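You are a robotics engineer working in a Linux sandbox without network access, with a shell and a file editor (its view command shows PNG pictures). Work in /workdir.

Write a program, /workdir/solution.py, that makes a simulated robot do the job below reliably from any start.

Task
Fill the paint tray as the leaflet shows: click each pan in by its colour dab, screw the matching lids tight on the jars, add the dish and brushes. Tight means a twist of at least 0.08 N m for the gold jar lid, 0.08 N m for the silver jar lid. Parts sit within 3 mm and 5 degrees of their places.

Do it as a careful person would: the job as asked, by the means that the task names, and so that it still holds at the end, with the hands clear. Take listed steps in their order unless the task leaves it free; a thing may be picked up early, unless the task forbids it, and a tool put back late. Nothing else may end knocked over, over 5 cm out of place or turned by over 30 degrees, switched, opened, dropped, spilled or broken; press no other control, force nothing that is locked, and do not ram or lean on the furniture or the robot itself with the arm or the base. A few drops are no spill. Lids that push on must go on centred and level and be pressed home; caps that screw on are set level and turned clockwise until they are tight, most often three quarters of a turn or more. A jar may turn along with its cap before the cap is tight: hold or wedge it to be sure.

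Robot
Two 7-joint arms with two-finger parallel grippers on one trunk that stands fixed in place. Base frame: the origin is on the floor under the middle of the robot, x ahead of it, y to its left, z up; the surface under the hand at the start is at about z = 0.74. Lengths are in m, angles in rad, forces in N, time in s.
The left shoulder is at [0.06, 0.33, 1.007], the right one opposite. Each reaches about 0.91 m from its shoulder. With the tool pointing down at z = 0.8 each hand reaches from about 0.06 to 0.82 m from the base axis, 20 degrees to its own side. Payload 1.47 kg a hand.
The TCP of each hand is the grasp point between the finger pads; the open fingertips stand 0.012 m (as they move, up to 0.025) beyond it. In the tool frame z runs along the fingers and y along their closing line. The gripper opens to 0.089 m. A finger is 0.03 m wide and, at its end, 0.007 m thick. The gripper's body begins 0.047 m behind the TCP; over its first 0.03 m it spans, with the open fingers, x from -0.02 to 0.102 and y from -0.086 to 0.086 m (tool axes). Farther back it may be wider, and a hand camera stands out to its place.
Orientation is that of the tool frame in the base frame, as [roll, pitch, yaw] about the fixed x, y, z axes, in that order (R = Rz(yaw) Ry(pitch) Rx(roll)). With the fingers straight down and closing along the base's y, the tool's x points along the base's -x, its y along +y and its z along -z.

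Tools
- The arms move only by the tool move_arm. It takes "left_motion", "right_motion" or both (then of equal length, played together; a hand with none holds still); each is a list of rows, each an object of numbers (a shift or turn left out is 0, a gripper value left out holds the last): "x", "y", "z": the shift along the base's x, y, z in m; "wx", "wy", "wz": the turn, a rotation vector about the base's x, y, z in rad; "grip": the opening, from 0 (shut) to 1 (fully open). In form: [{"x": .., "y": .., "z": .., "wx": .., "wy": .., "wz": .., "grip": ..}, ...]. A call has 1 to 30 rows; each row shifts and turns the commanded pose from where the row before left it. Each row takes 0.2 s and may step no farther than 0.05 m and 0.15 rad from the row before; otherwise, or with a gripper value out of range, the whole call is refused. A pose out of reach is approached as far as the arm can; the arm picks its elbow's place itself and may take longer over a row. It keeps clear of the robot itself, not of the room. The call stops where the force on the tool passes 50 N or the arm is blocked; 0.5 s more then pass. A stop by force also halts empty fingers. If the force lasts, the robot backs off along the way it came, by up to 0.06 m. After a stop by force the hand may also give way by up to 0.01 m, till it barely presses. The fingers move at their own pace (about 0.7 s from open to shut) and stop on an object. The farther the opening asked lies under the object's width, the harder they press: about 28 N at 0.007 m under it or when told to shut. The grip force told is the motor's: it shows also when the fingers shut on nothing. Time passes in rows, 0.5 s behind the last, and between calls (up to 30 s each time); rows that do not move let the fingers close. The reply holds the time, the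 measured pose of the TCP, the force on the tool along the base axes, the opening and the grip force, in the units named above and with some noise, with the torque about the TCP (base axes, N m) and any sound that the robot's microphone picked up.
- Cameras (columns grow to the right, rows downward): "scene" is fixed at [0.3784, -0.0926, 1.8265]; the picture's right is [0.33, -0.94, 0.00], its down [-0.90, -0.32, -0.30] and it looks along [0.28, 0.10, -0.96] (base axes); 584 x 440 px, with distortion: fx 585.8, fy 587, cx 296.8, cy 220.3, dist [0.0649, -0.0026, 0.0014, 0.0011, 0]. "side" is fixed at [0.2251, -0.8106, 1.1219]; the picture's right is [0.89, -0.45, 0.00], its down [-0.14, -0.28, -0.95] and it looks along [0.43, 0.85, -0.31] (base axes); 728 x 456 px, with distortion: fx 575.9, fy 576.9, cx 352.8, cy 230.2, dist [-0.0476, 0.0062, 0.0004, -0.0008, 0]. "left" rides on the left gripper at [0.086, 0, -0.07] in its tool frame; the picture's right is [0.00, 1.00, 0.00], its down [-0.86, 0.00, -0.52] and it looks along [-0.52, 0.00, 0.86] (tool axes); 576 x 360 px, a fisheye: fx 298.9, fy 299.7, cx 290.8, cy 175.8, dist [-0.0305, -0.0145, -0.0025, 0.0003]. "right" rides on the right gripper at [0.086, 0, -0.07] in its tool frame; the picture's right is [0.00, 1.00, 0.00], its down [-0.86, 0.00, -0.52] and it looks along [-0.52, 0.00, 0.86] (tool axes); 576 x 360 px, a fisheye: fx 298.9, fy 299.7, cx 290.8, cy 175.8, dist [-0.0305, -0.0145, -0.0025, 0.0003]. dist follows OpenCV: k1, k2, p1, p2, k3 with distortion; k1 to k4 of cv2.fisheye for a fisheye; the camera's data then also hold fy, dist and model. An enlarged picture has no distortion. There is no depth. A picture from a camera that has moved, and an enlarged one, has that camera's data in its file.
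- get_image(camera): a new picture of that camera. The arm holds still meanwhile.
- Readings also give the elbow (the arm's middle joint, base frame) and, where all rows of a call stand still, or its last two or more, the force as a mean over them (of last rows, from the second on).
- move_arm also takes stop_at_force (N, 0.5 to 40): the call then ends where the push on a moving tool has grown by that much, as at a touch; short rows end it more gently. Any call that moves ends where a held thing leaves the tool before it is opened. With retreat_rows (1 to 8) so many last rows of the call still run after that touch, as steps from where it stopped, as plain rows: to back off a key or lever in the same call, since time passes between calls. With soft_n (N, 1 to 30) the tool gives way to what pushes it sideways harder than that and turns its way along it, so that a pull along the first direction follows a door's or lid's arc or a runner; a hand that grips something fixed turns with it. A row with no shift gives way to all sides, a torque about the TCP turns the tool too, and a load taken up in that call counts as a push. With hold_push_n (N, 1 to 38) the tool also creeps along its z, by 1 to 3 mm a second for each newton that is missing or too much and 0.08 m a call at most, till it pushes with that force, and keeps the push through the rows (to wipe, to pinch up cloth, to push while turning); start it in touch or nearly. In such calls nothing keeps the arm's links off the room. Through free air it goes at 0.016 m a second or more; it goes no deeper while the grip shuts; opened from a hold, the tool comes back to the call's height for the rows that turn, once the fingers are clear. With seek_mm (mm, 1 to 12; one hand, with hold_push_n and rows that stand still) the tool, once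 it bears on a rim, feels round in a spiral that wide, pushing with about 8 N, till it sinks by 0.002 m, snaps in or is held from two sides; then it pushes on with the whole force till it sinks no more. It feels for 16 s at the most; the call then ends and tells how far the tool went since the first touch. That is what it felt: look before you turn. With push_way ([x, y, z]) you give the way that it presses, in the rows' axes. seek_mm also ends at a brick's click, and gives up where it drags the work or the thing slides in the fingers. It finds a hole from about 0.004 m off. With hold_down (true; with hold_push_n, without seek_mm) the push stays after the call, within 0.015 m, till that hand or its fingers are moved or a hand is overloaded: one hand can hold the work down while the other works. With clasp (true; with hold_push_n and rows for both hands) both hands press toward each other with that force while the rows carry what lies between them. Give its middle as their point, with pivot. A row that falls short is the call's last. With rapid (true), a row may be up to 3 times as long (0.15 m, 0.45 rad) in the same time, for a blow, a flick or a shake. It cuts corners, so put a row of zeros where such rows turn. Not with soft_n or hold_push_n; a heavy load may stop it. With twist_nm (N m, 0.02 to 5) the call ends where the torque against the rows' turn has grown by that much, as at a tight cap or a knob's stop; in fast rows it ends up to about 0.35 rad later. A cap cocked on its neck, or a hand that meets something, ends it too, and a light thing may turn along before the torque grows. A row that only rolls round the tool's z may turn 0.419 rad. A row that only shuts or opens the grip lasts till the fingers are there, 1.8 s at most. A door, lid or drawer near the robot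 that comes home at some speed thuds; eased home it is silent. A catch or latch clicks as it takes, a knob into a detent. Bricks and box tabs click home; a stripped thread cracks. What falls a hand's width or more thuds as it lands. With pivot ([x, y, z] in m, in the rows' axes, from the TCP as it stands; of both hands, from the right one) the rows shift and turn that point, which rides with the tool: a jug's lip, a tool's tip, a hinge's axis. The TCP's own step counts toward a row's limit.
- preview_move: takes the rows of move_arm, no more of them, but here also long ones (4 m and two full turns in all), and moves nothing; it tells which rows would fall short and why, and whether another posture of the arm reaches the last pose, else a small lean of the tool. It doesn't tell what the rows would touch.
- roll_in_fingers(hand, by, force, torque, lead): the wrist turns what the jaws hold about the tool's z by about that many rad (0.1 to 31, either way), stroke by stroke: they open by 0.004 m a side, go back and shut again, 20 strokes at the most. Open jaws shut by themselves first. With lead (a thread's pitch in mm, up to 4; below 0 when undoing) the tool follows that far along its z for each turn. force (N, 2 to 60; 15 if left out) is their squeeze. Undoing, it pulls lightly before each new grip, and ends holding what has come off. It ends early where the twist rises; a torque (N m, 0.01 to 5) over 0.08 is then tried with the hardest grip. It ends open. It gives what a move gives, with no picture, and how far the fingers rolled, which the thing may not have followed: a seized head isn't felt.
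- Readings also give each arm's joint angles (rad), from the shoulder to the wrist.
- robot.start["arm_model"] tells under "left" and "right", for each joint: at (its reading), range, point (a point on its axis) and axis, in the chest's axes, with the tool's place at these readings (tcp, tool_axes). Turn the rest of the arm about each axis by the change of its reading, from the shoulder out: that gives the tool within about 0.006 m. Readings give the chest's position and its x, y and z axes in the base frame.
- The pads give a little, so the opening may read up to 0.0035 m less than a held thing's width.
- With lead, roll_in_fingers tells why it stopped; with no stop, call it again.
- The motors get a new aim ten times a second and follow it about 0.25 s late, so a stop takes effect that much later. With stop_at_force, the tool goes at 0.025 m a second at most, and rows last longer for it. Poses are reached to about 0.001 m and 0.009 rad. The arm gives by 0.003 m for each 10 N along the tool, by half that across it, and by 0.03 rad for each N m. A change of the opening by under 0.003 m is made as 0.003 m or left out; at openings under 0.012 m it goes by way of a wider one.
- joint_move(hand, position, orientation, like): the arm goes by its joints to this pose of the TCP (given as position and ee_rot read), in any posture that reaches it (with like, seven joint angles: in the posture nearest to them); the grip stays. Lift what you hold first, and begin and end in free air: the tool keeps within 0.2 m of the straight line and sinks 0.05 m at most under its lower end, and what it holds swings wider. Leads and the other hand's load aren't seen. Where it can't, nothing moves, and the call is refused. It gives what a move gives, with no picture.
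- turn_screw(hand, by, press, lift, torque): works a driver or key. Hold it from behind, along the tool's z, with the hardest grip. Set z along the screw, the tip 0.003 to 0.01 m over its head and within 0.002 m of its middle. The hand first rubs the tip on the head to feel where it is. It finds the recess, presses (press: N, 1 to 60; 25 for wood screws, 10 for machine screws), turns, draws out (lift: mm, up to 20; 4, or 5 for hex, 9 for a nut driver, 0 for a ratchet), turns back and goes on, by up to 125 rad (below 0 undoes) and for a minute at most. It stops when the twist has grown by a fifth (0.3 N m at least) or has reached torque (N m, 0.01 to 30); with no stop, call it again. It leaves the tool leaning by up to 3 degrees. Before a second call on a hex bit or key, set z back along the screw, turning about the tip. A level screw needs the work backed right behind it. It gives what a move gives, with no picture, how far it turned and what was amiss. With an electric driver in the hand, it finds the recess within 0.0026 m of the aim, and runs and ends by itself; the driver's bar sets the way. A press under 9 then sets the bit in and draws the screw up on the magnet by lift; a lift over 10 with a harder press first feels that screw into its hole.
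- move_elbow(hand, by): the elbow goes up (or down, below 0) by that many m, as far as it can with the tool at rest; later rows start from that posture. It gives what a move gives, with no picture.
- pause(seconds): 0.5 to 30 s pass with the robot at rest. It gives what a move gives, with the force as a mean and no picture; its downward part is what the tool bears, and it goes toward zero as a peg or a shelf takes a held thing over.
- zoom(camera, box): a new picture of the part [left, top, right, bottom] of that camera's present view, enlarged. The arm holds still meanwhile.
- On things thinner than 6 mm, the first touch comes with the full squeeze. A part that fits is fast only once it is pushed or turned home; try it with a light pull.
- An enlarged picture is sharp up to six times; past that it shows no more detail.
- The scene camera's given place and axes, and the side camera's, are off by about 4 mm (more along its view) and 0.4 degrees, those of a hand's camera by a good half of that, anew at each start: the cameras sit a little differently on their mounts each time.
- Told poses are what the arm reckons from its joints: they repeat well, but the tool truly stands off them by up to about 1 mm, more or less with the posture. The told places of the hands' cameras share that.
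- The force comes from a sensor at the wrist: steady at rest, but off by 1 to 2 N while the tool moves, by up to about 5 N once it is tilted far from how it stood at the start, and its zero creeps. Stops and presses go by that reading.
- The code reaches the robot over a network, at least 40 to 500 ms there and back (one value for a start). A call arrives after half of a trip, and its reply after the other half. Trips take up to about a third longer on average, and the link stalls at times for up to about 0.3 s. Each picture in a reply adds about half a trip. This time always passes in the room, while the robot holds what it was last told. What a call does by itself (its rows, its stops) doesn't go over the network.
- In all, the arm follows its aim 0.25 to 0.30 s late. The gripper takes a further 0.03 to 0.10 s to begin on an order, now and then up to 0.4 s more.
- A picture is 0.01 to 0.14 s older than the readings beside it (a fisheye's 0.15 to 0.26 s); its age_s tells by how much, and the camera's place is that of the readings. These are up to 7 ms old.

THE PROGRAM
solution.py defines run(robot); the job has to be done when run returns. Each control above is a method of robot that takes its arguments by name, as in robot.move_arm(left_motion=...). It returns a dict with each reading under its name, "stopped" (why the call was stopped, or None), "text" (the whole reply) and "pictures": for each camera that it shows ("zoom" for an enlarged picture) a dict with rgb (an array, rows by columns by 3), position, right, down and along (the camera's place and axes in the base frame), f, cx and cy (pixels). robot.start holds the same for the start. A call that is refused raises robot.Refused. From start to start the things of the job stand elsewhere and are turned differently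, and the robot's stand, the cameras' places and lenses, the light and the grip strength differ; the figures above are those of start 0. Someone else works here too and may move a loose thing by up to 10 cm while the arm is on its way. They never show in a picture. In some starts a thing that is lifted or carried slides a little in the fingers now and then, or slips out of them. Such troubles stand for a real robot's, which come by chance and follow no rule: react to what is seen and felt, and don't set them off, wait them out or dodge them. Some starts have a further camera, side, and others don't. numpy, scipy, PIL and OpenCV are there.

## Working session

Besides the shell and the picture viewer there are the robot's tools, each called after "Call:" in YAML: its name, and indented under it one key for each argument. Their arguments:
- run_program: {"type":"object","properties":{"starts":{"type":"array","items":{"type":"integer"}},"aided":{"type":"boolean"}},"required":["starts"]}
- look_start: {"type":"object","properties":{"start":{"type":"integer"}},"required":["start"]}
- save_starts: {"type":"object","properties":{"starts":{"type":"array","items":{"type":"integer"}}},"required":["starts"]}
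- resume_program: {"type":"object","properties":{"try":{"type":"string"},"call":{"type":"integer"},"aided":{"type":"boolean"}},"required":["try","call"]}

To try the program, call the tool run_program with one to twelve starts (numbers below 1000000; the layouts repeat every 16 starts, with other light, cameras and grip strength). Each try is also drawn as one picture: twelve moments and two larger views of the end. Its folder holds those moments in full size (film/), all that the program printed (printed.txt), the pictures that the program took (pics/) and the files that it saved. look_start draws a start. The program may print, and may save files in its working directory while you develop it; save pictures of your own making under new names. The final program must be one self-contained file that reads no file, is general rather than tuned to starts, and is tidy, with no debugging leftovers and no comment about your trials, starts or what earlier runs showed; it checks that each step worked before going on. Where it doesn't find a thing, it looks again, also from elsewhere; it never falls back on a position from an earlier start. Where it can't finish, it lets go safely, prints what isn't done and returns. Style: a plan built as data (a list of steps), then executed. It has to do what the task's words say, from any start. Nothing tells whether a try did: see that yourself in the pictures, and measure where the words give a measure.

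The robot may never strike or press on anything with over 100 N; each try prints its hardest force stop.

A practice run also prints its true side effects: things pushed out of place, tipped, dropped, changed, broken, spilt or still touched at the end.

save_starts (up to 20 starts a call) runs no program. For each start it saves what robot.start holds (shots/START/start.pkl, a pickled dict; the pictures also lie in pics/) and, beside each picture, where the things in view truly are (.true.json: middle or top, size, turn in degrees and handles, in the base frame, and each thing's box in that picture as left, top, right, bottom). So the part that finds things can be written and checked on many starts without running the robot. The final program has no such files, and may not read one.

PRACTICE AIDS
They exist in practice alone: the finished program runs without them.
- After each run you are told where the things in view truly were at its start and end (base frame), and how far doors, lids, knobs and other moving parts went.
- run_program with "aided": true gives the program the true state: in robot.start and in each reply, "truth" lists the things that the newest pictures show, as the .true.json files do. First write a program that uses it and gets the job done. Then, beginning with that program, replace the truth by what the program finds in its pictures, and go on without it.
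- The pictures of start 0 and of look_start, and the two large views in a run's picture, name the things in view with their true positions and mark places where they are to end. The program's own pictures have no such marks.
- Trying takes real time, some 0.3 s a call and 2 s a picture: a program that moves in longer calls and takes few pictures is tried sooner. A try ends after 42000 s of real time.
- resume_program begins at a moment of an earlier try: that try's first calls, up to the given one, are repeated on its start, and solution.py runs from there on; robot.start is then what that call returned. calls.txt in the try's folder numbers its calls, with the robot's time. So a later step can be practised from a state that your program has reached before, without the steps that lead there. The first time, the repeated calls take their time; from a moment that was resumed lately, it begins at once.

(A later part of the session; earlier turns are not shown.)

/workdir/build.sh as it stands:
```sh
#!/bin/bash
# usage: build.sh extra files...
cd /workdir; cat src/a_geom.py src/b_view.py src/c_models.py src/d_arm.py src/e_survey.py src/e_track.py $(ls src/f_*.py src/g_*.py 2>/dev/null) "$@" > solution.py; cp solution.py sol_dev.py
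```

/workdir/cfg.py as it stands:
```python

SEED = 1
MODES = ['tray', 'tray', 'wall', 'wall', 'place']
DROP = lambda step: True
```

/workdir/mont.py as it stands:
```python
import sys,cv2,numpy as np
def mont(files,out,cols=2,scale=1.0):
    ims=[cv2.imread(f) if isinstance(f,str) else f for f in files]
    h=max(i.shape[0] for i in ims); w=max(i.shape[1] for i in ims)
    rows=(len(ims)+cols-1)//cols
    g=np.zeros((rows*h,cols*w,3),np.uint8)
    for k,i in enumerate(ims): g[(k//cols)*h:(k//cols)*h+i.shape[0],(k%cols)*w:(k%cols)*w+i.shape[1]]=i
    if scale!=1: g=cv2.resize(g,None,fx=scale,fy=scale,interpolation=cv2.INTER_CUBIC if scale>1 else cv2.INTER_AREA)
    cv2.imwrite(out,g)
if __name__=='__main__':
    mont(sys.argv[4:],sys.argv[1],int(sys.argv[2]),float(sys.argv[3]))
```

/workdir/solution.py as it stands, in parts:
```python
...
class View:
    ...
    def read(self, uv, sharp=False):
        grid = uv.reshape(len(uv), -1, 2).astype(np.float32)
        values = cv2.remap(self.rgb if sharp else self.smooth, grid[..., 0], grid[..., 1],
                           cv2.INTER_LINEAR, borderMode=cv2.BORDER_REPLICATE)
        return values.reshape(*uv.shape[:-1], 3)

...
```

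```bash
cd /workdir && sed -n 1,290p src/g_job.py
```

```text
# ---------------------------------------------------------------- the work

TRIES, PATIENCE = 8, 40  # troubles put up with in one step, and in all
FAULTS = (Trouble, ArithmeticError, LookupError, ValueError, cv2.error)
CLICK_FORCES = (22, 31, 38, 43, 47)
LID_TORQUE, LID_PITCH, LID_CAUGHT = 0.18, 3.0, 6.5 * MM
SURE, LIKELY = 1.5, 0.6  # evidence for the pose of a part that has gone astray
STILL = [{"x": 0.0}] * 3
Load = namedtuple("Load", "step arm grip origin held support")  # held: the part's pose in the tool's frame


def fit_in_hand(view, kind, held):
    """Fits a held part along the fingers' width; returns its pose in the tool's frame and its support."""
    pose, support = fit(view, kind.parts, view.tool * held, np.array([[*held.R[0], 0, 0, 0]]), (2.5, 1.2, 0.6), step=0.6 * MM)
    return view.tool.inv() * pose, support


class Job:
    """Carries out a plan, step by step."""

    def __init__(self, robot, plan):
        self.link = Link(robot)
        self.arms = [Arm(self.link, side) for side in ("left", "right")]
        self.plan, self.bench = plan, Bench(plan, self.arms)
        self.busy = set(self.arms)  # the arms that are over the table
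        self.load, self.target = None, None  # what is in a hand, and the pose at which a hand last set to work
        self.overview = None  # of the table, for as long as the bench is as surveyed
        self.fastened = set()  # the parts that were heard to click or felt to run tight
        self.troubles = Counter()

    # -- getting about

    def park(self, arm):
        if arm in self.busy:
            side = np.sign(arm.shoulder[1])
            arm.unwind()
            arm.travel(tool_pose([0.22, 0.52 * side, 1.05], -0.5 * side), TABLE + 0.145)
            self.busy.remove(arm)

    def bring(self, arm, goal, level, **options):
        """Takes a hand to above a pose, once the other is out of its way."""
        for other in self.arms:
            if other is not arm:
                self.park(other)
        self.busy.add(arm)
        if not self.load:
            arm.unwind()
        arm.travel(goal, level, **options)

    def carry(self, goal):
        """Takes the load to above a pose of the tool, just clear of everything."""
        step, arm, grip, _, held, _ = self.load
        points = np.vstack([held(step.kind.corners), hand_points(grip.width, 0)])
        hang = max(-(points @ R[2]).min() for R in (arm.aim.R, goal.R))
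        self.target = goal
        self.bring(arm, goal, self.bench.clear_level() + hang + 0.012 * np.linalg.norm(arm.aim.R[2] - goal.R[2]), speed=0.14)

    def nearest(self, spot):
        return sorted(self.arms, key=lambda arm: np.linalg.norm(arm.shoulder - spot))

    # -- looking

    def survey(self):
        """Finds the tray and the loose parts, with the scene camera and, for what that misses, with the hands'."""
        bench, overviews, lying, fixtures = self.bench, [], {}, {}
        self.overview = None
        for looker in (None, *self.arms):
            try:
                overview, parts, bodies = bench.take_in(self.overlook(looker))
            except Trouble as trouble:
                print(trouble)
                continue
            overviews.append(overview)
            lying, fixtures = {**parts, **lying}, {**bodies, **fixtures}
            if looker is None and not bench.astray:
                bench.reference = overview
            if not bench.missing(lying):
                break
        if not overviews:
            raise Trouble("the tray was not found")
        bench.tray = overviews[0].tray
        bench.adopt(lying, fixtures)
        arms = self.nearest(bench.tray.p)
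        for arm in arms[::-1]:
            if arm.mount is None:
                self.calibrate(arm)
            elif arm is arms[0]:
                bench.tray = self.view_tray(arm, 0.0, 0.14, 0.024)[1]
        bench.adopt(lying, fixtures)
        self.overview = overviews[0]

    def overlook(self, arm):
        """A view of the table from above, by the scene camera or by a hand's."""
        for other in self.arms:
            if other is not arm:
                self.park(other)
        if arm is None:
            return top_view(self.link, "scene", 8)
        self.bring(arm, tool_pose([0.6, 0.75 * arm.shoulder[1], 1.1], 0.0, (0, -0.45, 0)), 1.03, opening=JAWS)
        return top_view(self.link, arm.side, 4, arm.mount or Pose())

    def hover(self, arm, spot, roll, height):
        """Brings an open, rolled hand as nearly above a spot as it can get."""
        for back in sorted(np.arange(-0.1, 0.4, 0.02), key=abs):
            near = spot - back * heading(arm.bearing(spot))
            tool = tool_pose((*near[:2], TABLE + height), arm.bearing(near) + roll)
            if arm.reaches(tool, 0.02) and self.bench.room(tool(hand_points(JAWS, 0))) > 0.02:
                return self.bring(arm, tool, tool.p[2], opening=JAWS)
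        raise Trouble(f"the {arm.side} hand has no room to look from")

    def view_tray(self, arm, roll, height, span):
        """Looks at the tray with the hand rolled; returns the view and the tray's pose in it."""
        middle = self.bench.tray.p
        self.hover(arm, middle - 0.05 * heading(arm.bearing(middle) + roll), roll, height)
        view = arm.look(np.r_[(middle + arm.aim.p)[:2] / 2, middle[2]], 0.6)
        return view, self.find_tray_near(view, span)

    def find_tray_near(self, view, span, hide=()):
        """The tray's exact pose in a view from a hand."""
        hide = [*self.bench.bodies(), *hide]
        pose = search(view, TRAY, self.bench.tray, span, max(MM, span / 12), hide=hide)[0]
        pose, support = fit(view, TRAY, pose, FREE[[0, 1, 2, 5]], (4, 2.5, 1.2, 0.6), hide)
        if support < 0.55 or abs(pose.p[2] - TABLE - FLOOR) > 9 * MM:
            self.overview = None
            raise Trouble("the tray is not where it was")
        return fit(view, TRAY, pose.at_level(TABLE + FLOOR), LEVEL, (2.5, 1.2, 0.6), hide)[0]

    def calibrate(self, arm):
        """Finds how a hand's camera sits on its mount, from views of the tray with the hand turned."""
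        bench, outlines = self.bench, []
        for roll, height in ((0.0, 0.16), (2.2, 0.085), (0.8, 0.11), (-0.8, 0.085), (-2.2, 0.1)):
            view, pose = self.view_tray(arm, roll, height, 0.012 if outlines else 0.024)
            if not outlines:
                bench.tray = pose
            pose = fit(view, TRAY, pose, FREE[[0, 1, 2, 5]], (2, 1), bench.bodies())[0]
            pose = fit(view, TRAY, pose, FREE, (0.8, 0.5), bench.bodies())[0]
            outlines.append(Outline(view, TRAY, pose, bench.bodies()))
            outlines[-1].match(pose, 0.4 * MM)

        def residuals(x):
            tray, mount = bench.tray * Pose.flat(x[6], x[7], 0, x[8]), Pose.twist(x[:6])
            return (np.concatenate([outline.errors(tray, outline.view.told * mount) for outline in outlines]),
                    np.concatenate([outline.strength for outline in outlines]))

        x = np.zeros(9)
        for spread in (10, 2, 0.4):
            x = settle(residuals, x, spread * MM, [0.7] * 6 + [0.0] * 3)
        if np.percentile(np.abs(residuals(x)[0]), 70) > 0.6 * MM:
            raise Trouble("the views of the tray do not agree")
        arm.mount, bench.tray = Pose.twist(x[:6]), bench.tray * Pose.flat(x[6], x[7], 0, x[8])

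    def locate(self, arm, step):
        """The exact pose of an upright part under a hand."""
        kind, guess, found = step.kind, self.bench.lying[step.name], []
        view = arm.look(guess.p, 0.6 if kind is BRUSH else 0.42)
        for level in (TABLE, TABLE + BRUSH_REST) if kind is BRUSH else (guess.p[2],):
            turns = [0.0] if kind.round else np.radians([-8, -4, 0, 4, 8])
            pose = search(view, kind.parts, guess.at_level(level), 14 * MM, MM, turns, count=120)[0]
            found.append(fit(view, kind.parts, pose, kind.free, (2, 1.2, 0.6), step=0.7 * MM))
        pose, support = max(found, key=lambda item: item[1])
        if support < 0.45:
            raise Trouble(f"the {step.name} is not where it was")
        return pose

    def inspect(self, step, low, high):
        """Looks from three sides for a part that lies anyhow between two points; returns its pose and the evidence."""
        bench, spot, views = self.bench, (2 * low + high) / 3, []
        arm = self.nearest(spot)[0]
        for roll in (-1.9, 0.0, 1.9):
            self.hover(arm, spot, roll, 0.09)
            views.append(arm.look(spot, 0.6 if step.kind is BRUSH else 0.42))
        known = [(TRAY, bench.tray)] + [(kind.parts, pose) for pose, kind in bench.parts(step) if np.linalg.norm(pose.p - spot) < 0.2]
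        return find_in_space(views, step.kind, low, high, known,
                             lambda points: min(bench.room(points, step), points[:, 2].min() - TABLE))

    def leads(self, step):
        """Where to look for a part that has gone astray: where the scene camera sees something odd,
        where the part was lost, and where the hands' cameras see something odd."""
        bench = self.bench
        yield from bench.clues(step, self.overview, True)
        yield np.array([[*bench.astray[step.name][:2], TABLE + height] for height in (0.004, 0.064)])
        for arm in self.nearest(bench.astray[step.name]):
            yield from bench.clues(step, bench.take_in(self.overlook(arm))[0], False)

    def track_down(self, step):
        """The pose of a part that has gone astray."""
        best, tried = (None, LIKELY), []
        for line in self.leads(step):
            if all(np.linalg.norm(line[0] - other) > 0.012 for other in tried):
                tried.append(line[0])
                best = max(best, self.inspect(step, *line), key=lambda item: item[1])
                if best[1] > SURE or (best[0] and len(tried) > 2):
                    break
        if best[0] is None:
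            raise Trouble(f"the {step.name} was not found")
        return best[0]

    def look_at_load(self, arm, kind):
        return arm.look(arm.pose(np.array([15, 0, 35]) * MM), 0.6 if kind is BRUSH else 0.5)

    def sits_right(self, view, step):
        """Whether a view shows a part in its place."""
        place = self.bench.tray * step.place
        hide = [body for body in self.bench.bodies(step) if body[:, 2].max() > place.p[2] + step.kind.size[2] - MM]
        pose, support = fit(view, step.kind.parts, place, step.kind.free, (2.5, 1.2, 0.7), hide, 0.7 * MM)
        error = place.inv() * pose
        return support > 0.4 and np.linalg.norm(error.p) < 2.5 * MM and abs(error.yaw) < np.radians(4)

    # -- handling

    def take(self, step, arm, grip, exact=False):
        """Closes a hand on a part and measures how it sits between the fingers."""
        bench, kind = self.bench, step.kind
        pose = bench.lying[step.name]
        self.target = tool = pose * grip.spin * grip.hold
        level = max(bench.clear_level() + tool.p[2] - tool(hand_points(grip.width, grip.slack))[:, 2].min(), tool.p[2] + 0.03)
        self.bring(arm, on_approach(tool, level), level, opening=grip.width + 2 * grip.slack)
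        if not exact:
            pose = self.locate(arm, step)
            tool = pose * grip.spin * grip.hold
        arm.move(on_approach(tool, level))
        if arm.feel(tool, 4):
            raise Trouble(f"a finger met something at the {step.name}")
        if abs(arm.jaws(0) - grip.width) > 2.5 * MM:
            bench.astray[step.name] = pose.p
            raise Trouble(f"the fingers did not close on the {step.name} as they should")
        held = grip.hold.inv()
        held = held.shifted((arm.pose.inv()(pose(kind.middle)) - held(kind.middle)) * [1, 0, 1])
        self.load = Load(step, arm, grip, pose, held, 0.0)
        del bench.lying[step.name]
        if not exact:
            self.load = Load(step, arm, grip, pose, *fit_in_hand(self.look_at_load(arm, kind), kind, held))

    def let_go(self, slack):
        """Opens the fingers and lifts them clear. Until it is seen to lie well, the part counts as astray."""
        step, arm, grip, _, held, _ = self.load
        self.bench.astray[step.name] = (arm.pose * held)(step.kind.middle)
        self.load = None
        arm.jaws(max(grip.width, arm.width) + 2 * slack)
        arm.rise(step.kind.size[2] + 0.02)

    def set_down(self, spot):
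        """Puts the load on the table."""
        step, arm, grip, _, held, _ = self.load
        tool = spot * grip.rest
        self.carry(tool)
        arm.feel(tool.shifted(0.012 * UP), 4) or arm.feel(tool.shifted(-6 * MM * UP), 3, 0.01)
        pose, width = arm.pose * held, arm.width
        self.let_go(6 * MM)
        if grip.rest is grip.hold and abs(pose.p[2] - TABLE) < 5 * MM and abs(width - grip.width) < 2.5 * MM:
            self.bench.lying[step.name] = Pose.flat(*pose.p[:2], TABLE, pose.yaw)
            del self.bench.astray[step.name]

    def relay(self, step):
        """Moves a part to where an arm can take it to its place."""
        bench = self.bench
        start = bench.lying[step.name]
        ways = bench.ways_to_take(step, start)
        if not ways:
            return self.right(step, start)
        _, arm, grip = ways[0]
        spot = bench.free_spot(step, arm, grip, start.p, True)
        self.take(step, arm, grip)
        self.set_down(spot)

    def right(self, step, pose):
        """Takes up a part that lies anyhow, and sets it on the open table, upright or a quarter turn nearer to that."""
        bench = self.bench
        arm, grip = bench.way_to_right(step, pose)
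        spot = bench.free_spot(step, arm, grip, pose.p, False)
        bench.lying[step.name] = pose
        self.take(step, arm, grip, exact=True)
        if arm.feel(arm.aim.shifted(0.01 * UP), 5):
            self.let_go(grip.slack)
            raise Trouble(f"the {step.name} is stuck")
        self.set_down(spot)

    def slide_tray(self):
        """Draws the tray nearer by its wall."""
        bench = self.bench
        shift, level = bench.tray_shift(), bench.clear_level() + 0.045

        def cost(way):
            arm, hold = way
            tool = bench.tray * hold
            strain = sum(bench.strain(arm, tool.shifted(k * shift), 7 * MM, 4 * MM, None, False) for k in (0, 1))
            return strain + 10 * abs(np.cross(tool.p - bench.tray.p, unit(shift))[2])

        arm, hold = way = min(((arm, hold) for arm in self.arms for hold in WALL_GRIPS), key=cost)
        if cost(way) == np.inf:
```

```bash
cd /workdir && sed -n 291,560p src/g_job.py; cat off.py pk.py
```

```text
            raise Trouble("no hand can get at the tray's wall")
        self.target = bench.tray * hold
        self.bring(arm, self.target, level, opening=0.017)
        bench.tray = self.find_tray_near(arm.look(self.target(TIP * UP), 0.6), 8 * MM)
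        arm.move((bench.tray * hold).at_level(level))
        if arm.feel(bench.tray * hold, 4) or abs(arm.jaws(0) - 7 * MM) > 2.5 * MM:
            raise Trouble("the fingers did not get hold of the tray's wall")
        self.overview = None
        arm.feel(arm.aim.shifted(shift + 3 * MM * unit(shift)), 25)
        arm.jaws(0.017)
        arm.rise(0.05)

    def aim_load(self, place):
        """Looks at the load and the tray; returns the tool's pose that has the load in its place."""
        step, arm, _, _, held, support = self.load
        view = self.look_at_load(arm, step.kind)
        self.bench.tray = self.find_tray_near(view, 6 * MM, [(view.tool * held)(step.kind.corners)])
        now, still = fit_in_hand(view, step.kind, held)
        if still < min(0.45, support - 0.15) or abs(now.p[0] - held.p[0]) > 0.7 * MM:
            raise Trouble(f"the {step.name} has slid in the fingers")
        return self.bench.tray * place * held.inv()

    def touch_down(self, goal, hover, force):
        """Lets the load sink toward a pose until it touches; returns how far above the pose that is."""
        arm = self.load.arm
        above = goal.shifted(hover * UP)
        arm.move(above.at_level(arm.aim.p[2]))
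        if not arm.feel(above, 4):
            miss = (above.p - arm.pose.p) * [1, 1, 0]
            arm.feel(arm.aim.shifted(0.7 * miss - 3 * MM * UP), force)
            arm.feel(arm.aim.at_level(goal.p[2] - 6 * MM), force, 0.01)
        return arm.pose.p[2] - goal.p[2]

    def lower(self, place, within, force):
        """Lets the load down into its place, where it should come to rest within a height of its seat."""
        step, arm = self.load[:2]
        for shift in (0.0, 0.8 * MM, -0.8 * MM):
            goal = self.aim_load(place) * Pose((shift, 0, 0))
            if self.touch_down(goal, (15 if step.kind in (JAR, BRUSH) else 10) * MM, force) < within:
                return
            arm.rise(0.015)
        raise Trouble(f"the {step.name} does not go into its place")

    def press_home(self, step, arm, yaw):
        """Presses on a pan in its well with shut fingers until it is heard to click."""
        tips = tool_pose((self.bench.tray * step.place)(PAN.size[2] * UP), yaw)
        if "snap" not in self.link.heard:
            arm.move(tips.at_level(arm.aim.p[2]), opening=0.0)
            if arm.feel(tips.shifted(5 * MM * UP), 4) or arm.feel(tips.shifted(-6 * MM * UP), 3, 0.01):
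                arm.press(CLICK_FORCES, lambda: "snap" in self.link.heard)
            arm.move(tips.shifted(0.025 * UP))
            arm.jaws(0.045)
        if "snap" not in self.link.heard:
            raise Trouble(f"the {step.name} did not click")
        self.fastened.add(step.name)

    def tighten(self, least):
        """Turns the held lid, which its thread has caught, until it is tight; that takes some radians at least."""
        step, arm = self.load[:2]
        turned, stopped = 0.0, None
        try:
            while turned < 20 and not stopped:
                reply = self.link.call("roll_in_fingers", hand=arm.side, by=12.0, force=25, torque=LID_TORQUE, lead=LID_PITCH)
                turned, stopped = turned + max(reply["fingers rolled"], 1.0), reply["stopped"]
        finally:
            arm.resume(anew=True)
            self.let_go(6 * MM)
        if "torque asked for" not in str(stopped) or turned < least:
            raise Trouble(f"the {step.name} did not run tight")
        self.fastened.add(step.name)

    # -- the actions of the plan

    def click(self, place):
        step, arm = self.load[:2]
        self.link.heard = ""
        self.lower(place, 2.1 * MM, 5)
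        self.let_go(3.5 * MM)
        self.press_home(step, arm, yaw_and_lean(arm.aim.R)[0])

    def seat(self, place):
        self.lower(place, 1.8 * MM, 6)
        self.let_go(4 * MM)

    def screw(self, place):
        step, arm = self.load[:2]
        for _ in range(2):
            goal = self.aim_load(place)
            self.touch_down(goal, 15 * MM, 3)
            arm.feel(arm.aim.at_level(goal.p[2] - 6 * MM), 6, 0.005)
            if arm.pose.p[2] > goal.p[2] + LID_CAUGHT:
                arm.send(STILL, hold_push_n=8, seek_mm=4)
                arm.resume()
            if arm.pose.p[2] < goal.p[2] + LID_CAUGHT:
                return self.tighten(6.0)
            arm.rise(0.02)
        raise Trouble(f"the {step.name} does not go onto its jar")

    # -- carrying out the plan

    def fasten_in_place(self, step, pose):
        """Finishes a step whose part is found in its place; returns the arm that did it."""
        bench = self.bench
        ways = [way for way in bench.ways_to_take(step, pose) if way[2].upright]
        _, arm, grip = ways[0] if ways else (0, self.nearest(pose.p)[0], GRIPS[step.kind][0])
        bench.lying[step.name] = pose
        if step.kind is LID:
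            self.take(step, arm, grip, exact=True)
            self.tighten(0.0)
        else:
            self.link.heard = ""
            self.bring(arm, pose * grip.hold, bench.clear_level() + 0.035)
            self.press_home(step, arm, yaw_and_lean(arm.aim.R)[0])
        return arm

    def retrieve(self, step):
        """Finds a part that has gone astray and brings it to lie upright on the table, unless it is in its place."""
        bench = self.bench
        for _ in range(5):
            pose = self.track_down(step)
            bench.astray[step.name] = pose(step.kind.middle)
            if bench.in_place(step, pose) and (step.action == "seat" or step.name in self.fastened):
                return self.count_placed(step)
            if bench.in_place(step, pose) and (step.kind is LID or self.troubles[step.name] % 3):
                return self.confirm(step, self.fasten_in_place(step, pose))
            self.fastened.discard(step.name)
            if pose.lean < 0.1 and abs(pose.p[2] - TABLE) < 3 * MM:
                bench.lying[step.name] = Pose.flat(*pose.p[:2], TABLE, pose.yaw)
                return bench.astray.pop(step.name)
            self.right(step, pose)
            self.survey()
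        raise Trouble(f"the {step.name} will not lie upright")

    def count_placed(self, step):
        self.bench.placed.add(step.name)
        self.bench.astray.pop(step.name, None)
        self.bench.lying.pop(step.name, None)

    def confirm(self, step, arm):
        """Checks that the part which a hand has just left sits right."""
        place = self.bench.tray * step.place
        view = arm.look(place.p, 0.6)
        self.bench.tray = self.find_tray_near(view, 6 * MM, [place(step.kind.corners)])
        if not self.sits_right(view, step):
            raise Trouble(f"the {step.name} does not sit right")
        self.count_placed(step)

    def perform(self, step):
        """Takes a step one stage further."""
        bench = self.bench
        if self.overview is None:
            self.survey()
        if not bench.workable(bench.tray, 0.0):
            self.slide_tray()
            self.survey()
        if step.name not in bench.lying:
            bench.astray.setdefault(step.name, (bench.tray * step.place).p)
        if step.name in bench.astray:
            self.retrieve(step)
        if step.name in bench.placed:
            return
        if not bench.direct_way(step, bench.lying[step.name]):
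            self.relay(step)
        way = step.name in bench.lying and bench.direct_way(step, bench.lying[step.name])
        if not way:
            raise Trouble(f"the {step.name} cannot be brought to its place from where it is")
        arm, grip, place = way
        self.take(step, arm, grip)
        self.carry(bench.tray * place * grip.hold)
        getattr(self, step.action)(place)
        self.confirm(step, arm)

    def audit(self):
        """Looks the tray over; what is not seen in its place any more counts as astray."""
        bench = self.bench
        if self.overview is None:
            self.survey()
        doubtful = [step for step in self.plan if step.name in bench.placed]
        for roll in (0.0, 1.6, -1.6):
            if doubtful:
                view, bench.tray = self.view_tray(self.nearest(bench.tray.p)[0], roll, 0.12, 6 * MM)
                doubtful = [step for step in doubtful if not self.sits_right(view, step)]
        for step in doubtful:
            bench.placed.remove(step.name)
            bench.astray[step.name] = (bench.tray * step.place).p
        if doubtful:
            raise Trouble("not seen in place: " + ", ".join(step.name for step in doubtful))

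    def put_back(self):
        """Sets the load down on a free spot; if the table has changed, where it came from; at worst, where it is."""
        step, arm, grip, origin = self.load[:4]
        try:
            back = self.overview is None and grip.rest is grip.hold and origin.p[2] < TABLE + 2 * MM
            self.set_down(origin if back else self.bench.free_spot(step, arm, grip, arm.pose.p, False))
        except FAULTS as trouble:
            print(f"{step.name}: {trouble}")
            if self.load:
                try:
                    arm.feel(arm.aim.at_level(TABLE), 4)
                finally:
                    self.let_go(6 * MM)

    def recover(self):
        """Frees the hands after a trouble, so that the table can be surveyed anew."""
        if self.target:
            self.bench.failures.append(self.target)
        try:
            for arm in self.busy:
                arm.send(STILL)
                if self.load and arm.width < 4 * MM:
                    self.let_go(0.0)
                elif self.load:
                    arm.rise(0.02)
                    self.put_back()
                else:
                    arm.jaws(arm.width + 8 * MM)
                    arm.rise(0.03)
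        finally:
            self.overview, self.target = None, None

    def attempt(self, name, work):
        """Does a piece of work; if that fails, says why and recovers. Tells whether it went well."""
        try:
            work()
            return True
        except FAULTS as trouble:
            self.troubles[name] += 1
            print(f"{name}: {trouble}")
        for _ in range(2):
            try:
                self.recover()
                break
            except FAULTS as trouble:
                print(f"{name}: {trouble}")
        return False

    def next_step(self):
        placed = self.bench.placed
        return next((step for step in self.plan if step.name not in placed and step.after in placed | {None}
                     and self.troubles[step.name] < TRIES), None)

    def execute(self):
        while self.troubles.total() < PATIENCE:
            step = self.next_step()
            if step:
                self.attempt(step.name, lambda: self.perform(step))
            elif self.troubles["last look"] > 2 or self.attempt("last look", self.audit):
                break
        for arm in self.arms:
            self.attempt("parking", lambda: self.park(arm)) or self.attempt("parking", lambda: self.park(arm))
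        undone = [step.name for step in self.plan if step.name not in self.bench.placed]
        print("Not done: " + ", ".join(undone) if undone else "The tray is filled.")


def run(robot):
    Job(robot, make_plan()).execute()
import sys; sys.path.insert(0,'/workdir')
import glob as _g
exec(''.join(open(f).read() for f in sorted(_g.glob('/workdir/src/[a-g]_*.py')) if 'survey0' not in f))
from pk import pics
from mont import mont
import pickle
class FakeArm:
    def __init__(s,q):
        st=q['state']; h=q['cam']; s.side=h
        s.pose=Pose(st[h+'_position'],Rot.from_euler('xyz',st[h+'_ee_rot']).as_matrix()); s.width=st[h+'_gripper_width']
        q=dict(q,position=q['position']+q.get('offsets',{}).get(h,0))
        s.pose=View(q).told*EYE.inv()
        s.mount=Pose(*q['mounts'][h]) if h in q['mounts'] else Pose()
        s.view=View(q,s.mount,[s.pose(b) for b in finger_bodies(s.width)]); s.view.tool=s.pose
def draw(view,items,centre=None,r=110,k=3):
    im=np.clip(view.rgb,0,255).astype(np.uint8)[:,:,::-1]
    im=np.clip((im/255.)**0.7*255,0,255).astype(np.uint8)
    if centre is None: u0=v0=0
    else:
        u0,v0=np.clip(view.project(centre).astype(int)-r,0,None); im=im[v0:v0+2*r,u0:u0+2*r]
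    im=cv2.resize(im,None,fx=k,fy=k,interpolation=cv2.INTER_CUBIC)
    for parts,pose,col in items:
        o=Outline(view,parts,pose,step=0.8*MM)
        for u,v in view.project(pose(o.points)): cv2.circle(im,(int((u-u0+.5)*k),int((v-v0+.5)*k)),1,col,-1)
    return im
def fmt(x): return '<%.2f %.2f %.2f|%.1f %.1f>' % (*(x.p / MM), np.degrees(x.yaw), np.degrees(x.lean))
import pickle,cv2,numpy as np,glob
def pics(run):
    out={}
    f=open(glob.glob(f'/workdir/runs/{run}*/pics.pkl')[0],'rb')
    while True:
        try: q=pickle.load(f)
        except EOFError: break
        q['rgb']=cv2.imdecode(q['rgb'],1); out[q['n']]=q
    return out
if __name__=='__main__':
    import sys; from mont import mont
    p=pics(sys.argv[1]); ns=[int(a) for a in sys.argv[4:]] or list(p)
    ims=[]
    for n in ns:
        im=np.ascontiguousarray(p[n]['rgb'][:,:,::-1]); cv2.putText(im,str(n),(5,25),0,0.9,(0,255,255),2); ims.append(im)
    mont(ims,'v/a.png',int(sys.argv[2]),float(sys.argv[3]))
```

```bash
cd /workdir && ./build.sh src/devlog.py cfg.py src/devdrop.py && python -c "import ast;ast.parse(open('solution.py').read())" && ls runs | tail -3
```

```text
025_start23
026_start23
027_start23
```

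Call:
run_program:
  starts: [17]

```text
start 17: the program ran to its end; ended at 8157 s after 3457 calls; force stops 0; side effects: none; picture: runs/028_start17/film.png
truly, at the start (base frame, m): paint tray middle [0.576, -0.092, 0.755], turned -89.0 degrees; gold wax jar middle [0.407, -0.388, 0.757], turned 20.0 degrees; silver wax jar middle [0.486, -0.301, 0.757], turned 140.0 degrees; mixing dish middle [0.448, -0.521, 0.748], turned -171.0 degrees; blue paintbrush middle [0.689, -0.39, 0.756], turned -90.0 degrees; blue paintbrush middle [0.731, -0.39, 0.756], turned -90.0 degrees; white paint pan middle [0.735, 0.365, 0.746], turned -77.0 degrees; yellow paint pan middle [0.408, 0.173, 0.746], turned -88.0 degrees; orange paint pan middle [0.741, 0.082, 0.746], turned -92.0 degrees; red paint pan middle [0.613, 0.119, 0.746], turned -120.0 degrees; pink paint pan middle [0.683, 0.191, 0.746], turned 127.0 degrees; purple paint pan middle [0.531, 0.131, 0.746], turned 99.0 degrees; blue paint pan middle [0.754, 0.239, 0.746], turned 34.0 degrees; teal paint pan middle [0.548, 0.201, 0.746], turned 25.0 degrees; green paint pan middle [0.734, 0.022, 0.746], turned 5.0 degrees; brown paint pan middle [0.618, 0.424, 0.746], turned -49.0 degrees
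truly, at the end (base frame, m): paint tray middle [0.575, -0.091, 0.755], turned -89.0 degrees; gold wax jar middle [0.407, -0.388, 0.757], turned 20.0 degrees; silver wax jar middle [0.486, -0.301, 0.757], turned 140.0 degrees; mixing dish middle [0.448, -0.521, 0.748], turned -171.0 degrees; blue paintbrush middle [0.689, -0.39, 0.756], turned -90.0 degrees; blue paintbrush middle [0.731, -0.39, 0.756], turned -90.0 degrees; white paint pan middle [0.412, -0.059, 0.746], turned 131.0 degrees; yellow paint pan middle [0.622, 0.005, 0.762], turned 91.0 degrees; orange paint pan middle [0.622, -0.021, 0.762], turned -89.0 degrees; red paint pan middle [0.623, -0.047, 0.762], turned -89.0 degrees; pink paint pan middle [0.475, 0.157, 0.746], turned -131.0 degrees; purple paint pan middle [0.623, -0.099, 0.762], turned -89.0 degrees; blue paint pan middle [0.567, 0.031, 0.762], turned 91.0 degrees; teal paint pan middle [0.568, 0.005, 0.762], turned -89.0 degrees; green paint pan middle [0.568, -0.021, 0.762], turned -89.0 degrees; brown paint pan middle [0.584, 0.048, 0.767], turned -89.0 degrees
white pan: dropped on purpose (tray)
white pan: no hand can get at the white pan
white pan: no hand can get at the white pan
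white pan: no hand can get at the white pan
white pan: the fingers did not close on the white pan as they should
white pan: a finger met something at the white pan
white pan: the white pan is stuck
white pan: a finger met something at the white pan
yellow pan: dropped on purpose (wall)
orange pan: dropped on purpose (wall)
orange pan: the orange pan cannot be brought to its place from where it is
red pan: dropped on purpose (tray)
pink pan: dropped on purpose (wall)
pink pan: a finger met something at the pink pan
pink pan: the pink pan will not lie upright
pink pan: the pink pan will not lie upright
pink pan: the pink pan will not lie upright
pink pan: the pink pan will not lie upright
pink pan: the right hand did not arrive (it fell short)
pink pan: the right hand did not arrive (it fell short)
pink pan: the right hand did not arrive (it fell short)
pink pan: the right hand did not arrive (it fell short)
purple pan: dropped on purpose (place)
blue pan: dropped on purpose (tray)
teal pan: dropped on purpose (place)
teal pan: a finger met something at the teal pan
green pan: dropped on purpose (tray)
brown pan: dropped on purpose (tray)
brown pan: the left hand did not arrive (it fell short)
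brown pan: a finger met something at the brown pan
brown pan: the brown pan will not lie upright
brown pan: the brown pan will not lie upright
brown pan: the brown pan will not lie upright
brown pan: the brown pan will not lie upright
brown pan: the left hand did not arrive (it fell short)
brown pan: the left hand did not arrive (it fell short)
grey pan: dropped on purpose (tray)
black pan: dropped on purpose (place)
black pan: a finger met something at the black pan
black pan: a finger met something at the black pan
black pan: a finger met something at the black pan
black pan: a finger met something at the black pan
black pan: a finger met something at the black pan
Not done: white pan, pink pan, brown pan, black pan, gold jar, silver jar, gold lid, silver lid, dish, first brush, second brush
```

View /workdir/runs/028_start17/film.png

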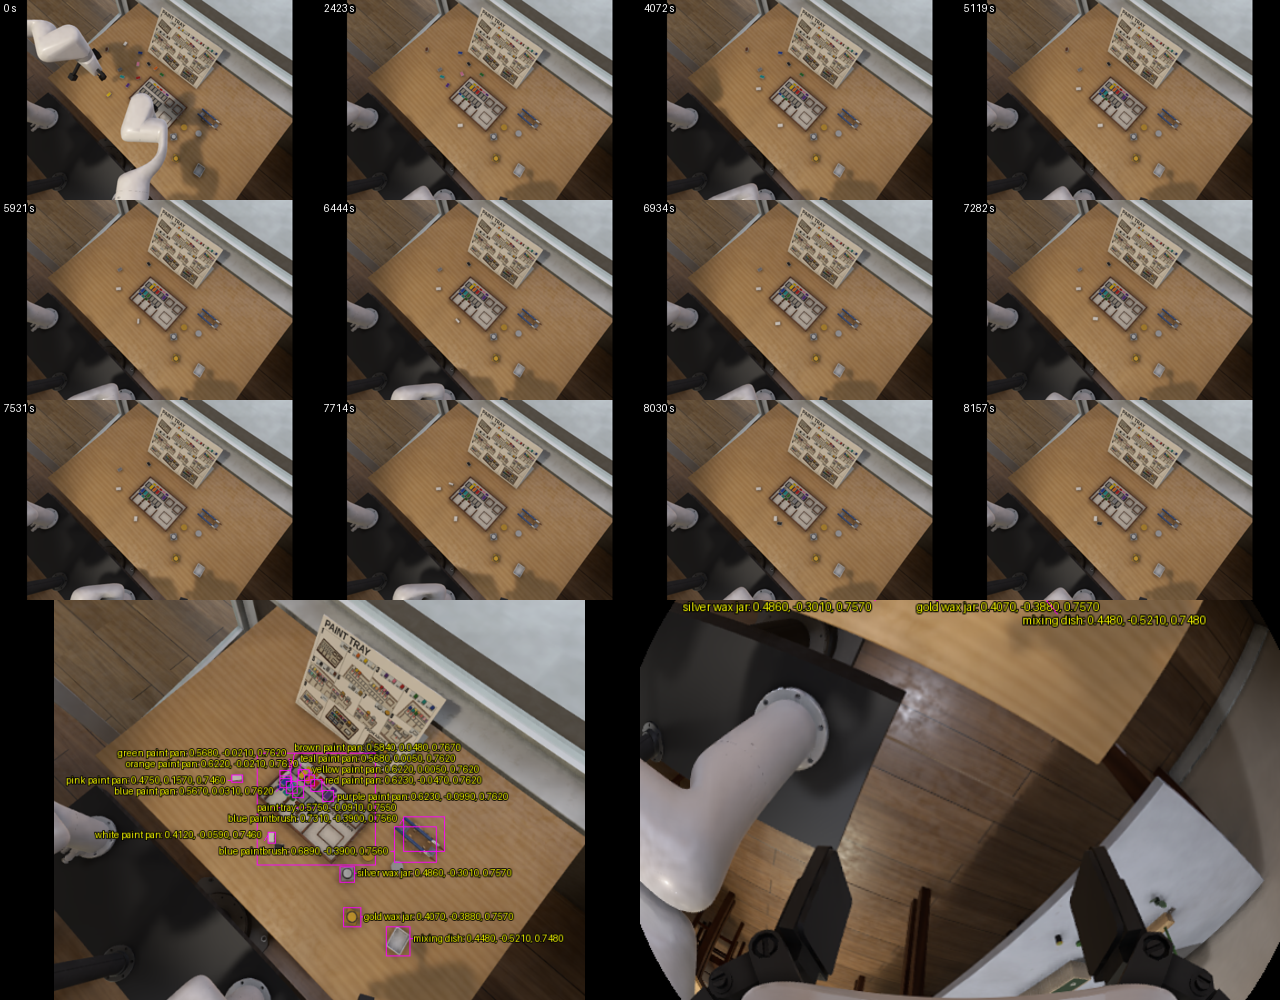

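```bash
cd /workdir; grep -E "^(PERFORM|inspect|clues|way_to_right|RIGHT|DROP|PRINT|FASTEN|free_spot)" runs/028_start17/log.txt | cut -c1-190 | head -120
```

```text
PERFORM white pan
DROP tray
PRINT white pan: dropped on purpose (tray)
PERFORM white pan
clues [[637.0, 83.0], [295.0, 571.0], [293.0, 623.0]] hint [623.  32. 816.]
inspect white pan -> (<637.3 79.5 749.6|-100.5 178.7> 5.5478) [28s]
RIGHT white pan <637.3 79.5 749.6|-100.5 178.7>
PRINT white pan: no hand can get at the white pan
PERFORM white pan
clues [[637.0, 83.0], [296.0, 570.0], [293.0, 622.0]] hint [637.  79. 744.]
inspect white pan -> (<637.3 79.4 749.3|-100.3 178.9> 5.4995) [28s]
RIGHT white pan <637.3 79.4 749.3|-100.3 178.9>
PRINT white pan: no hand can get at the white pan
PERFORM white pan
clues [[637.0, 84.0], [295.0, 571.0], [293.0, 623.0]] hint [637.  79. 744.]
inspect white pan -> (<637.3 79.6 749.6|-100.3 178.4> 5.5966) [33s]
RIGHT white pan <637.3 79.6 749.6|-100.3 178.4>
PRINT white pan: no hand can get at the white pan
PERFORM white pan
clues [[638.0, 82.0], [297.0, 569.0], [293.0, 621.0]] hint [637.  79. 744.]
inspect white pan -> (<637.6 79.8 750.5|79.7 178.2> 4.3337) [32s]
RIGHT white pan <637.6 79.8 750.5|79.7 178.2>
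way_to_right white pan -> (right grip<4.6 -0.0 -21.3|-0.0 21.6> w30 c23.7 rest<4.6 0.0 31.8|0.0 158.4>) 
free_spot white pan -> <750.0 -40.0 740.0|22.8 0.0> 
clues [[753.0, -41.0], [294.0, 572.0], [292.0, 626.0]] hint [751. -41. 746.]
inspect white pan -> (<752.5 -40.5 750.6|23.2 179.1> 4.2963) [25s]
RIGHT white pan <752.5 -40.5 750.6|23.2 179.1>
way_to_right white pan -> (right grip<-17.8 0.0 -17.2|-0.0 58.1> w30 c14.7 rest<21.2 0.0 30.4|0.0 152.7>) 
free_spot white pan -> <730.0 -160.0 740.0|105.9 0.0> 
clues [[731.0, -158.0], [295.0, 572.0], [293.0, 627.0]] hint [ 730. -159.  752.]
inspect white pan -> (<730.6 -162.7 748.6|27.0 89.5> 4.0589) [24s]
RIGHT white pan <730.6 -162.7 748.6|27.0 89.5>
way_to_right white pan -> (left grip<-20.4 0.0 16.8|180.0 147.8> w30 c3.3 rest<13.5 0.0 28.2|0.0 173.6>) 
free_spot white pan -> <410.0 -100.0 740.0|-50.9 0.0> 
PRINT white pan: the fingers did not close on the white pan as they should
PERFORM white pan
clues [[732.0, -157.0], [294.0, 572.0], [293.0, 627.0]] hint [ 731. -163.  749.]
inspect white pan -> (<728.4 -152.7 749.2|-68.2 88.4> 3.2437) [26s]
RIGHT white pan <728.4 -152.7 749.2|-68.2 88.4>
way_to_right white pan -> (right grip<-21.3 -0.0 19.3|0.0 114.5> w30 c4.1 rest<-13.2 0.0 30.8|0.0 140.3>) 
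free_spot white pan -> <730.0 -140.0 740.0|61.7 0.0> 
clues [[731.0, -140.0], [292.0, 573.0], [291.0, 628.0]] hint [ 731. -140.  750.]
inspect white pan -> (<730.1 -141.8 750.7|61.9 177.4> 5.7129) [27s]
RIGHT white pan <730.1 -141.8 750.7|61.9 177.4>
way_to_right white pan -> (left grip<-0.0 -16.7 -16.4|90.0 59.8> w19 c14.2 rest<21.9 0.0 31.6|0.0 149.8>) 
free_spot white pan -> <410.0 -100.0 740.0|-131.1 0.0> 
clues [[411.0, -97.0], [294.0, 571.0], [293.0, 624.0]] hint [ 412. -100.  755.]
inspect white pan -> (<414.7 -95.5 754.7|136.7 88.8> 3.2369) [23s]
RIGHT white pan <414.7 -95.5 754.7|136.7 88.8>
way_to_right white pan -> (left grip<-0.0 -12.9 24.6|-90.0 148.5> w19 c2.6 rest<8.8 0.0 29.9|0.0 160.0>) 
free_spot white pan -> <410.0 -100.0 740.0|-50.9 0.0> 
clues [[410.0, -98.0], [294.0, 570.0], [293.0, 624.0]] hint [ 411. -100.  748.]
inspect white pan -> (<410.6 -98.0 750.7|-140.4 177.0> 5.9419) [24s]
RIGHT white pan <410.6 -98.0 750.7|-140.4 177.0>
way_to_right white pan -> (left grip<-17.2 0.0 -16.0|-0.0 60.2> w30 c14.3 rest<20.0 0.0 30.3|0.0 154.7>) 
free_spot white pan -> <410.0 -100.0 740.0|-50.9 0.0> 
PRINT white pan: a finger met something at the white pan
PERFORM white pan
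clues [[410.0, -99.0], [295.0, 570.0], [293.0, 624.0]] hint [411. -98. 745.]
inspect white pan -> (<410.6 -97.8 750.7|-140.6 177.8> 6.0231) [24s]
RIGHT white pan <410.6 -97.8 750.7|-140.6 177.8>
way_to_right white pan -> (left grip<-17.0 0.0 -16.1|-0.0 59.4> w30 c14.3 rest<20.2 0.0 30.4|0.0 154.0>) 
free_spot white pan -> <410.0 -100.0 740.0|-50.9 0.0> 
PRINT white pan: the white pan is stuck
PERFORM white pan
clues [[410.0, -98.0], [296.0, 570.0], [294.0, 624.0]] hint [411. -98. 745.]
inspect white pan -> (<409.6 -97.4 750.8|39.7 176.8> 5.7489) [24s]
RIGHT white pan <409.6 -97.4 750.8|39.7 176.8>
way_to_right white pan -> (left grip<-16.4 0.0 -18.0|-0.0 54.2> w30 c15.1 rest<22.1 0.0 30.5|0.0 148.8>) 
free_spot white pan -> <410.0 -100.0 740.0|-131.1 0.0> 
clues [[402.0, -109.0], [295.0, 571.0], [294.0, 624.0]] hint [412. -99. 751.]
inspect white pan -> (<402.8 -108.9 749.6|-133.5 177.2> 6.0936) [22s]
RIGHT white pan <402.8 -108.9 749.6|-133.5 177.2>
way_to_right white pan -> (left grip<-18.5 0.0 -16.7|-0.0 60.1> w30 c14.4 rest<20.7 0.0 30.3|0.0 154.7>) 
free_spot white pan -> <410.0 -100.0 740.0|-50.9 0.0> 
PRINT white pan: a finger met something at the white pan
PERFORM yellow pan
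DROP wall
PRINT yellow pan: dropped on purpose (wall)
PERFORM yellow pan
clues [[545.0, 112.0], [402.0, -109.0], [297.0, 571.0]] hint [602.  21. 816.]
inspect yellow pan -> (<540.8 115.0 746.2|-61.4 47.9> 5.1671) [24s]
RIGHT yellow pan <540.8 115.0 746.2|-61.4 47.9>
way_to_right yellow pan -> (right grip<-9.6 0.0 26.3|180.0 178.0> w30 c1.1 rest<8.9 0.0 26.9|0.0 180.0>) 
free_spot yellow pan -> <490.0 180.0 740.0|49.9 0.0> 
clues [[494.0, 181.0], [402.0, -109.0], [298.0, 568.0]] hint [491. 180. 748.]
inspect yellow pan -> (<494.5 179.8 739.5|49.4 0.9> 5.6598) [25s]
PERFORM orange pan
free_spot orange pan -> <690.0 260.0 740.0|83.7 0.0> 
DROP wall
PRINT orange pan: dropped on purpose (wall)
PERFORM orange pan
clues [[655.0, 80.0], [401.0, -109.0], [295.0, 571.0]] hint [629.   6. 817.]
inspect orange pan -> (<655.6 74.3 739.3|83.7 3.6> 3.6104) [24s]
RIGHT orange pan <655.6 74.3 740.0|83.7 0.0>
way_to_right orange pan -> (left grip<15.0 -0.0 26.3|180.0 180.0> w30 c2.0 rest<-15.0 0.0 26.3|0.0 180.0>) 
free_spot orange pan -> <650.0 240.0 740.0|-8.7 0.0> 
PRINT orange pan: the orange pan cannot be brought to its place from where it is
PERFORM orange pan
clues [[649.0, 241.0], [402.0, -109.0], [298.0, 569.0]] hint [650. 239. 745.]
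inspect orange pan -> (<649.6 239.1 739.7|-9.3 0.5> 5.6702) [27s]
PERFORM red pan
DROP tray
PRINT red pan: dropped on purpose (tray)
PERFORM red pan
clues [[629.0, -38.0], [402.0, -109.0], [294.0, 572.0]] hint [622. -51. 817.]
inspect red pan -> (<624.4 -37.0 762.8|-98.9 49.3> 3.6894) [23s]
RIGHT red pan <624.4 -37.0 762.8|-98.9 49.3>
way_to_right red pan -> (right grip<-10.1 0.0 26.3|180.0 176.5> w30 c1.3 rest<8.8 0.0 27.4|0.0 180.0>) 
free_spot red pan -> <730.0 -120.0 740.0|109.1 0.0> 
clues [[730.0, -122.0], [402.0, -109.0], [294.0, 572.0]] hint [ 730. -121.  747.]
inspect red pan -> (<729.9 -120.2 739.9|-71.4 1.2> 3.9562) [21s]
PERFORM pink pan
DROP wall
PRINT pink pan: dropped on purpose (wall)
PERFORM pink pan
clues [[672.0, 94.0], [402.0, -109.0], [295.0, 571.0]] hint [641.   5. 816.]
inspect pink pan -> (<672.1 92.3 749.5|-59.3 179.6> 5.9240) [26s]
RIGHT pink pan <672.1 92.3 749.5|-59.3 179.6>
way_to_right pink pan -> (left grip<-8.9 0.0 -17.9|-0.0 0.3> w30 c21.1 rest<-8.9 0.0 28.4|0.0 179.7>) 
```

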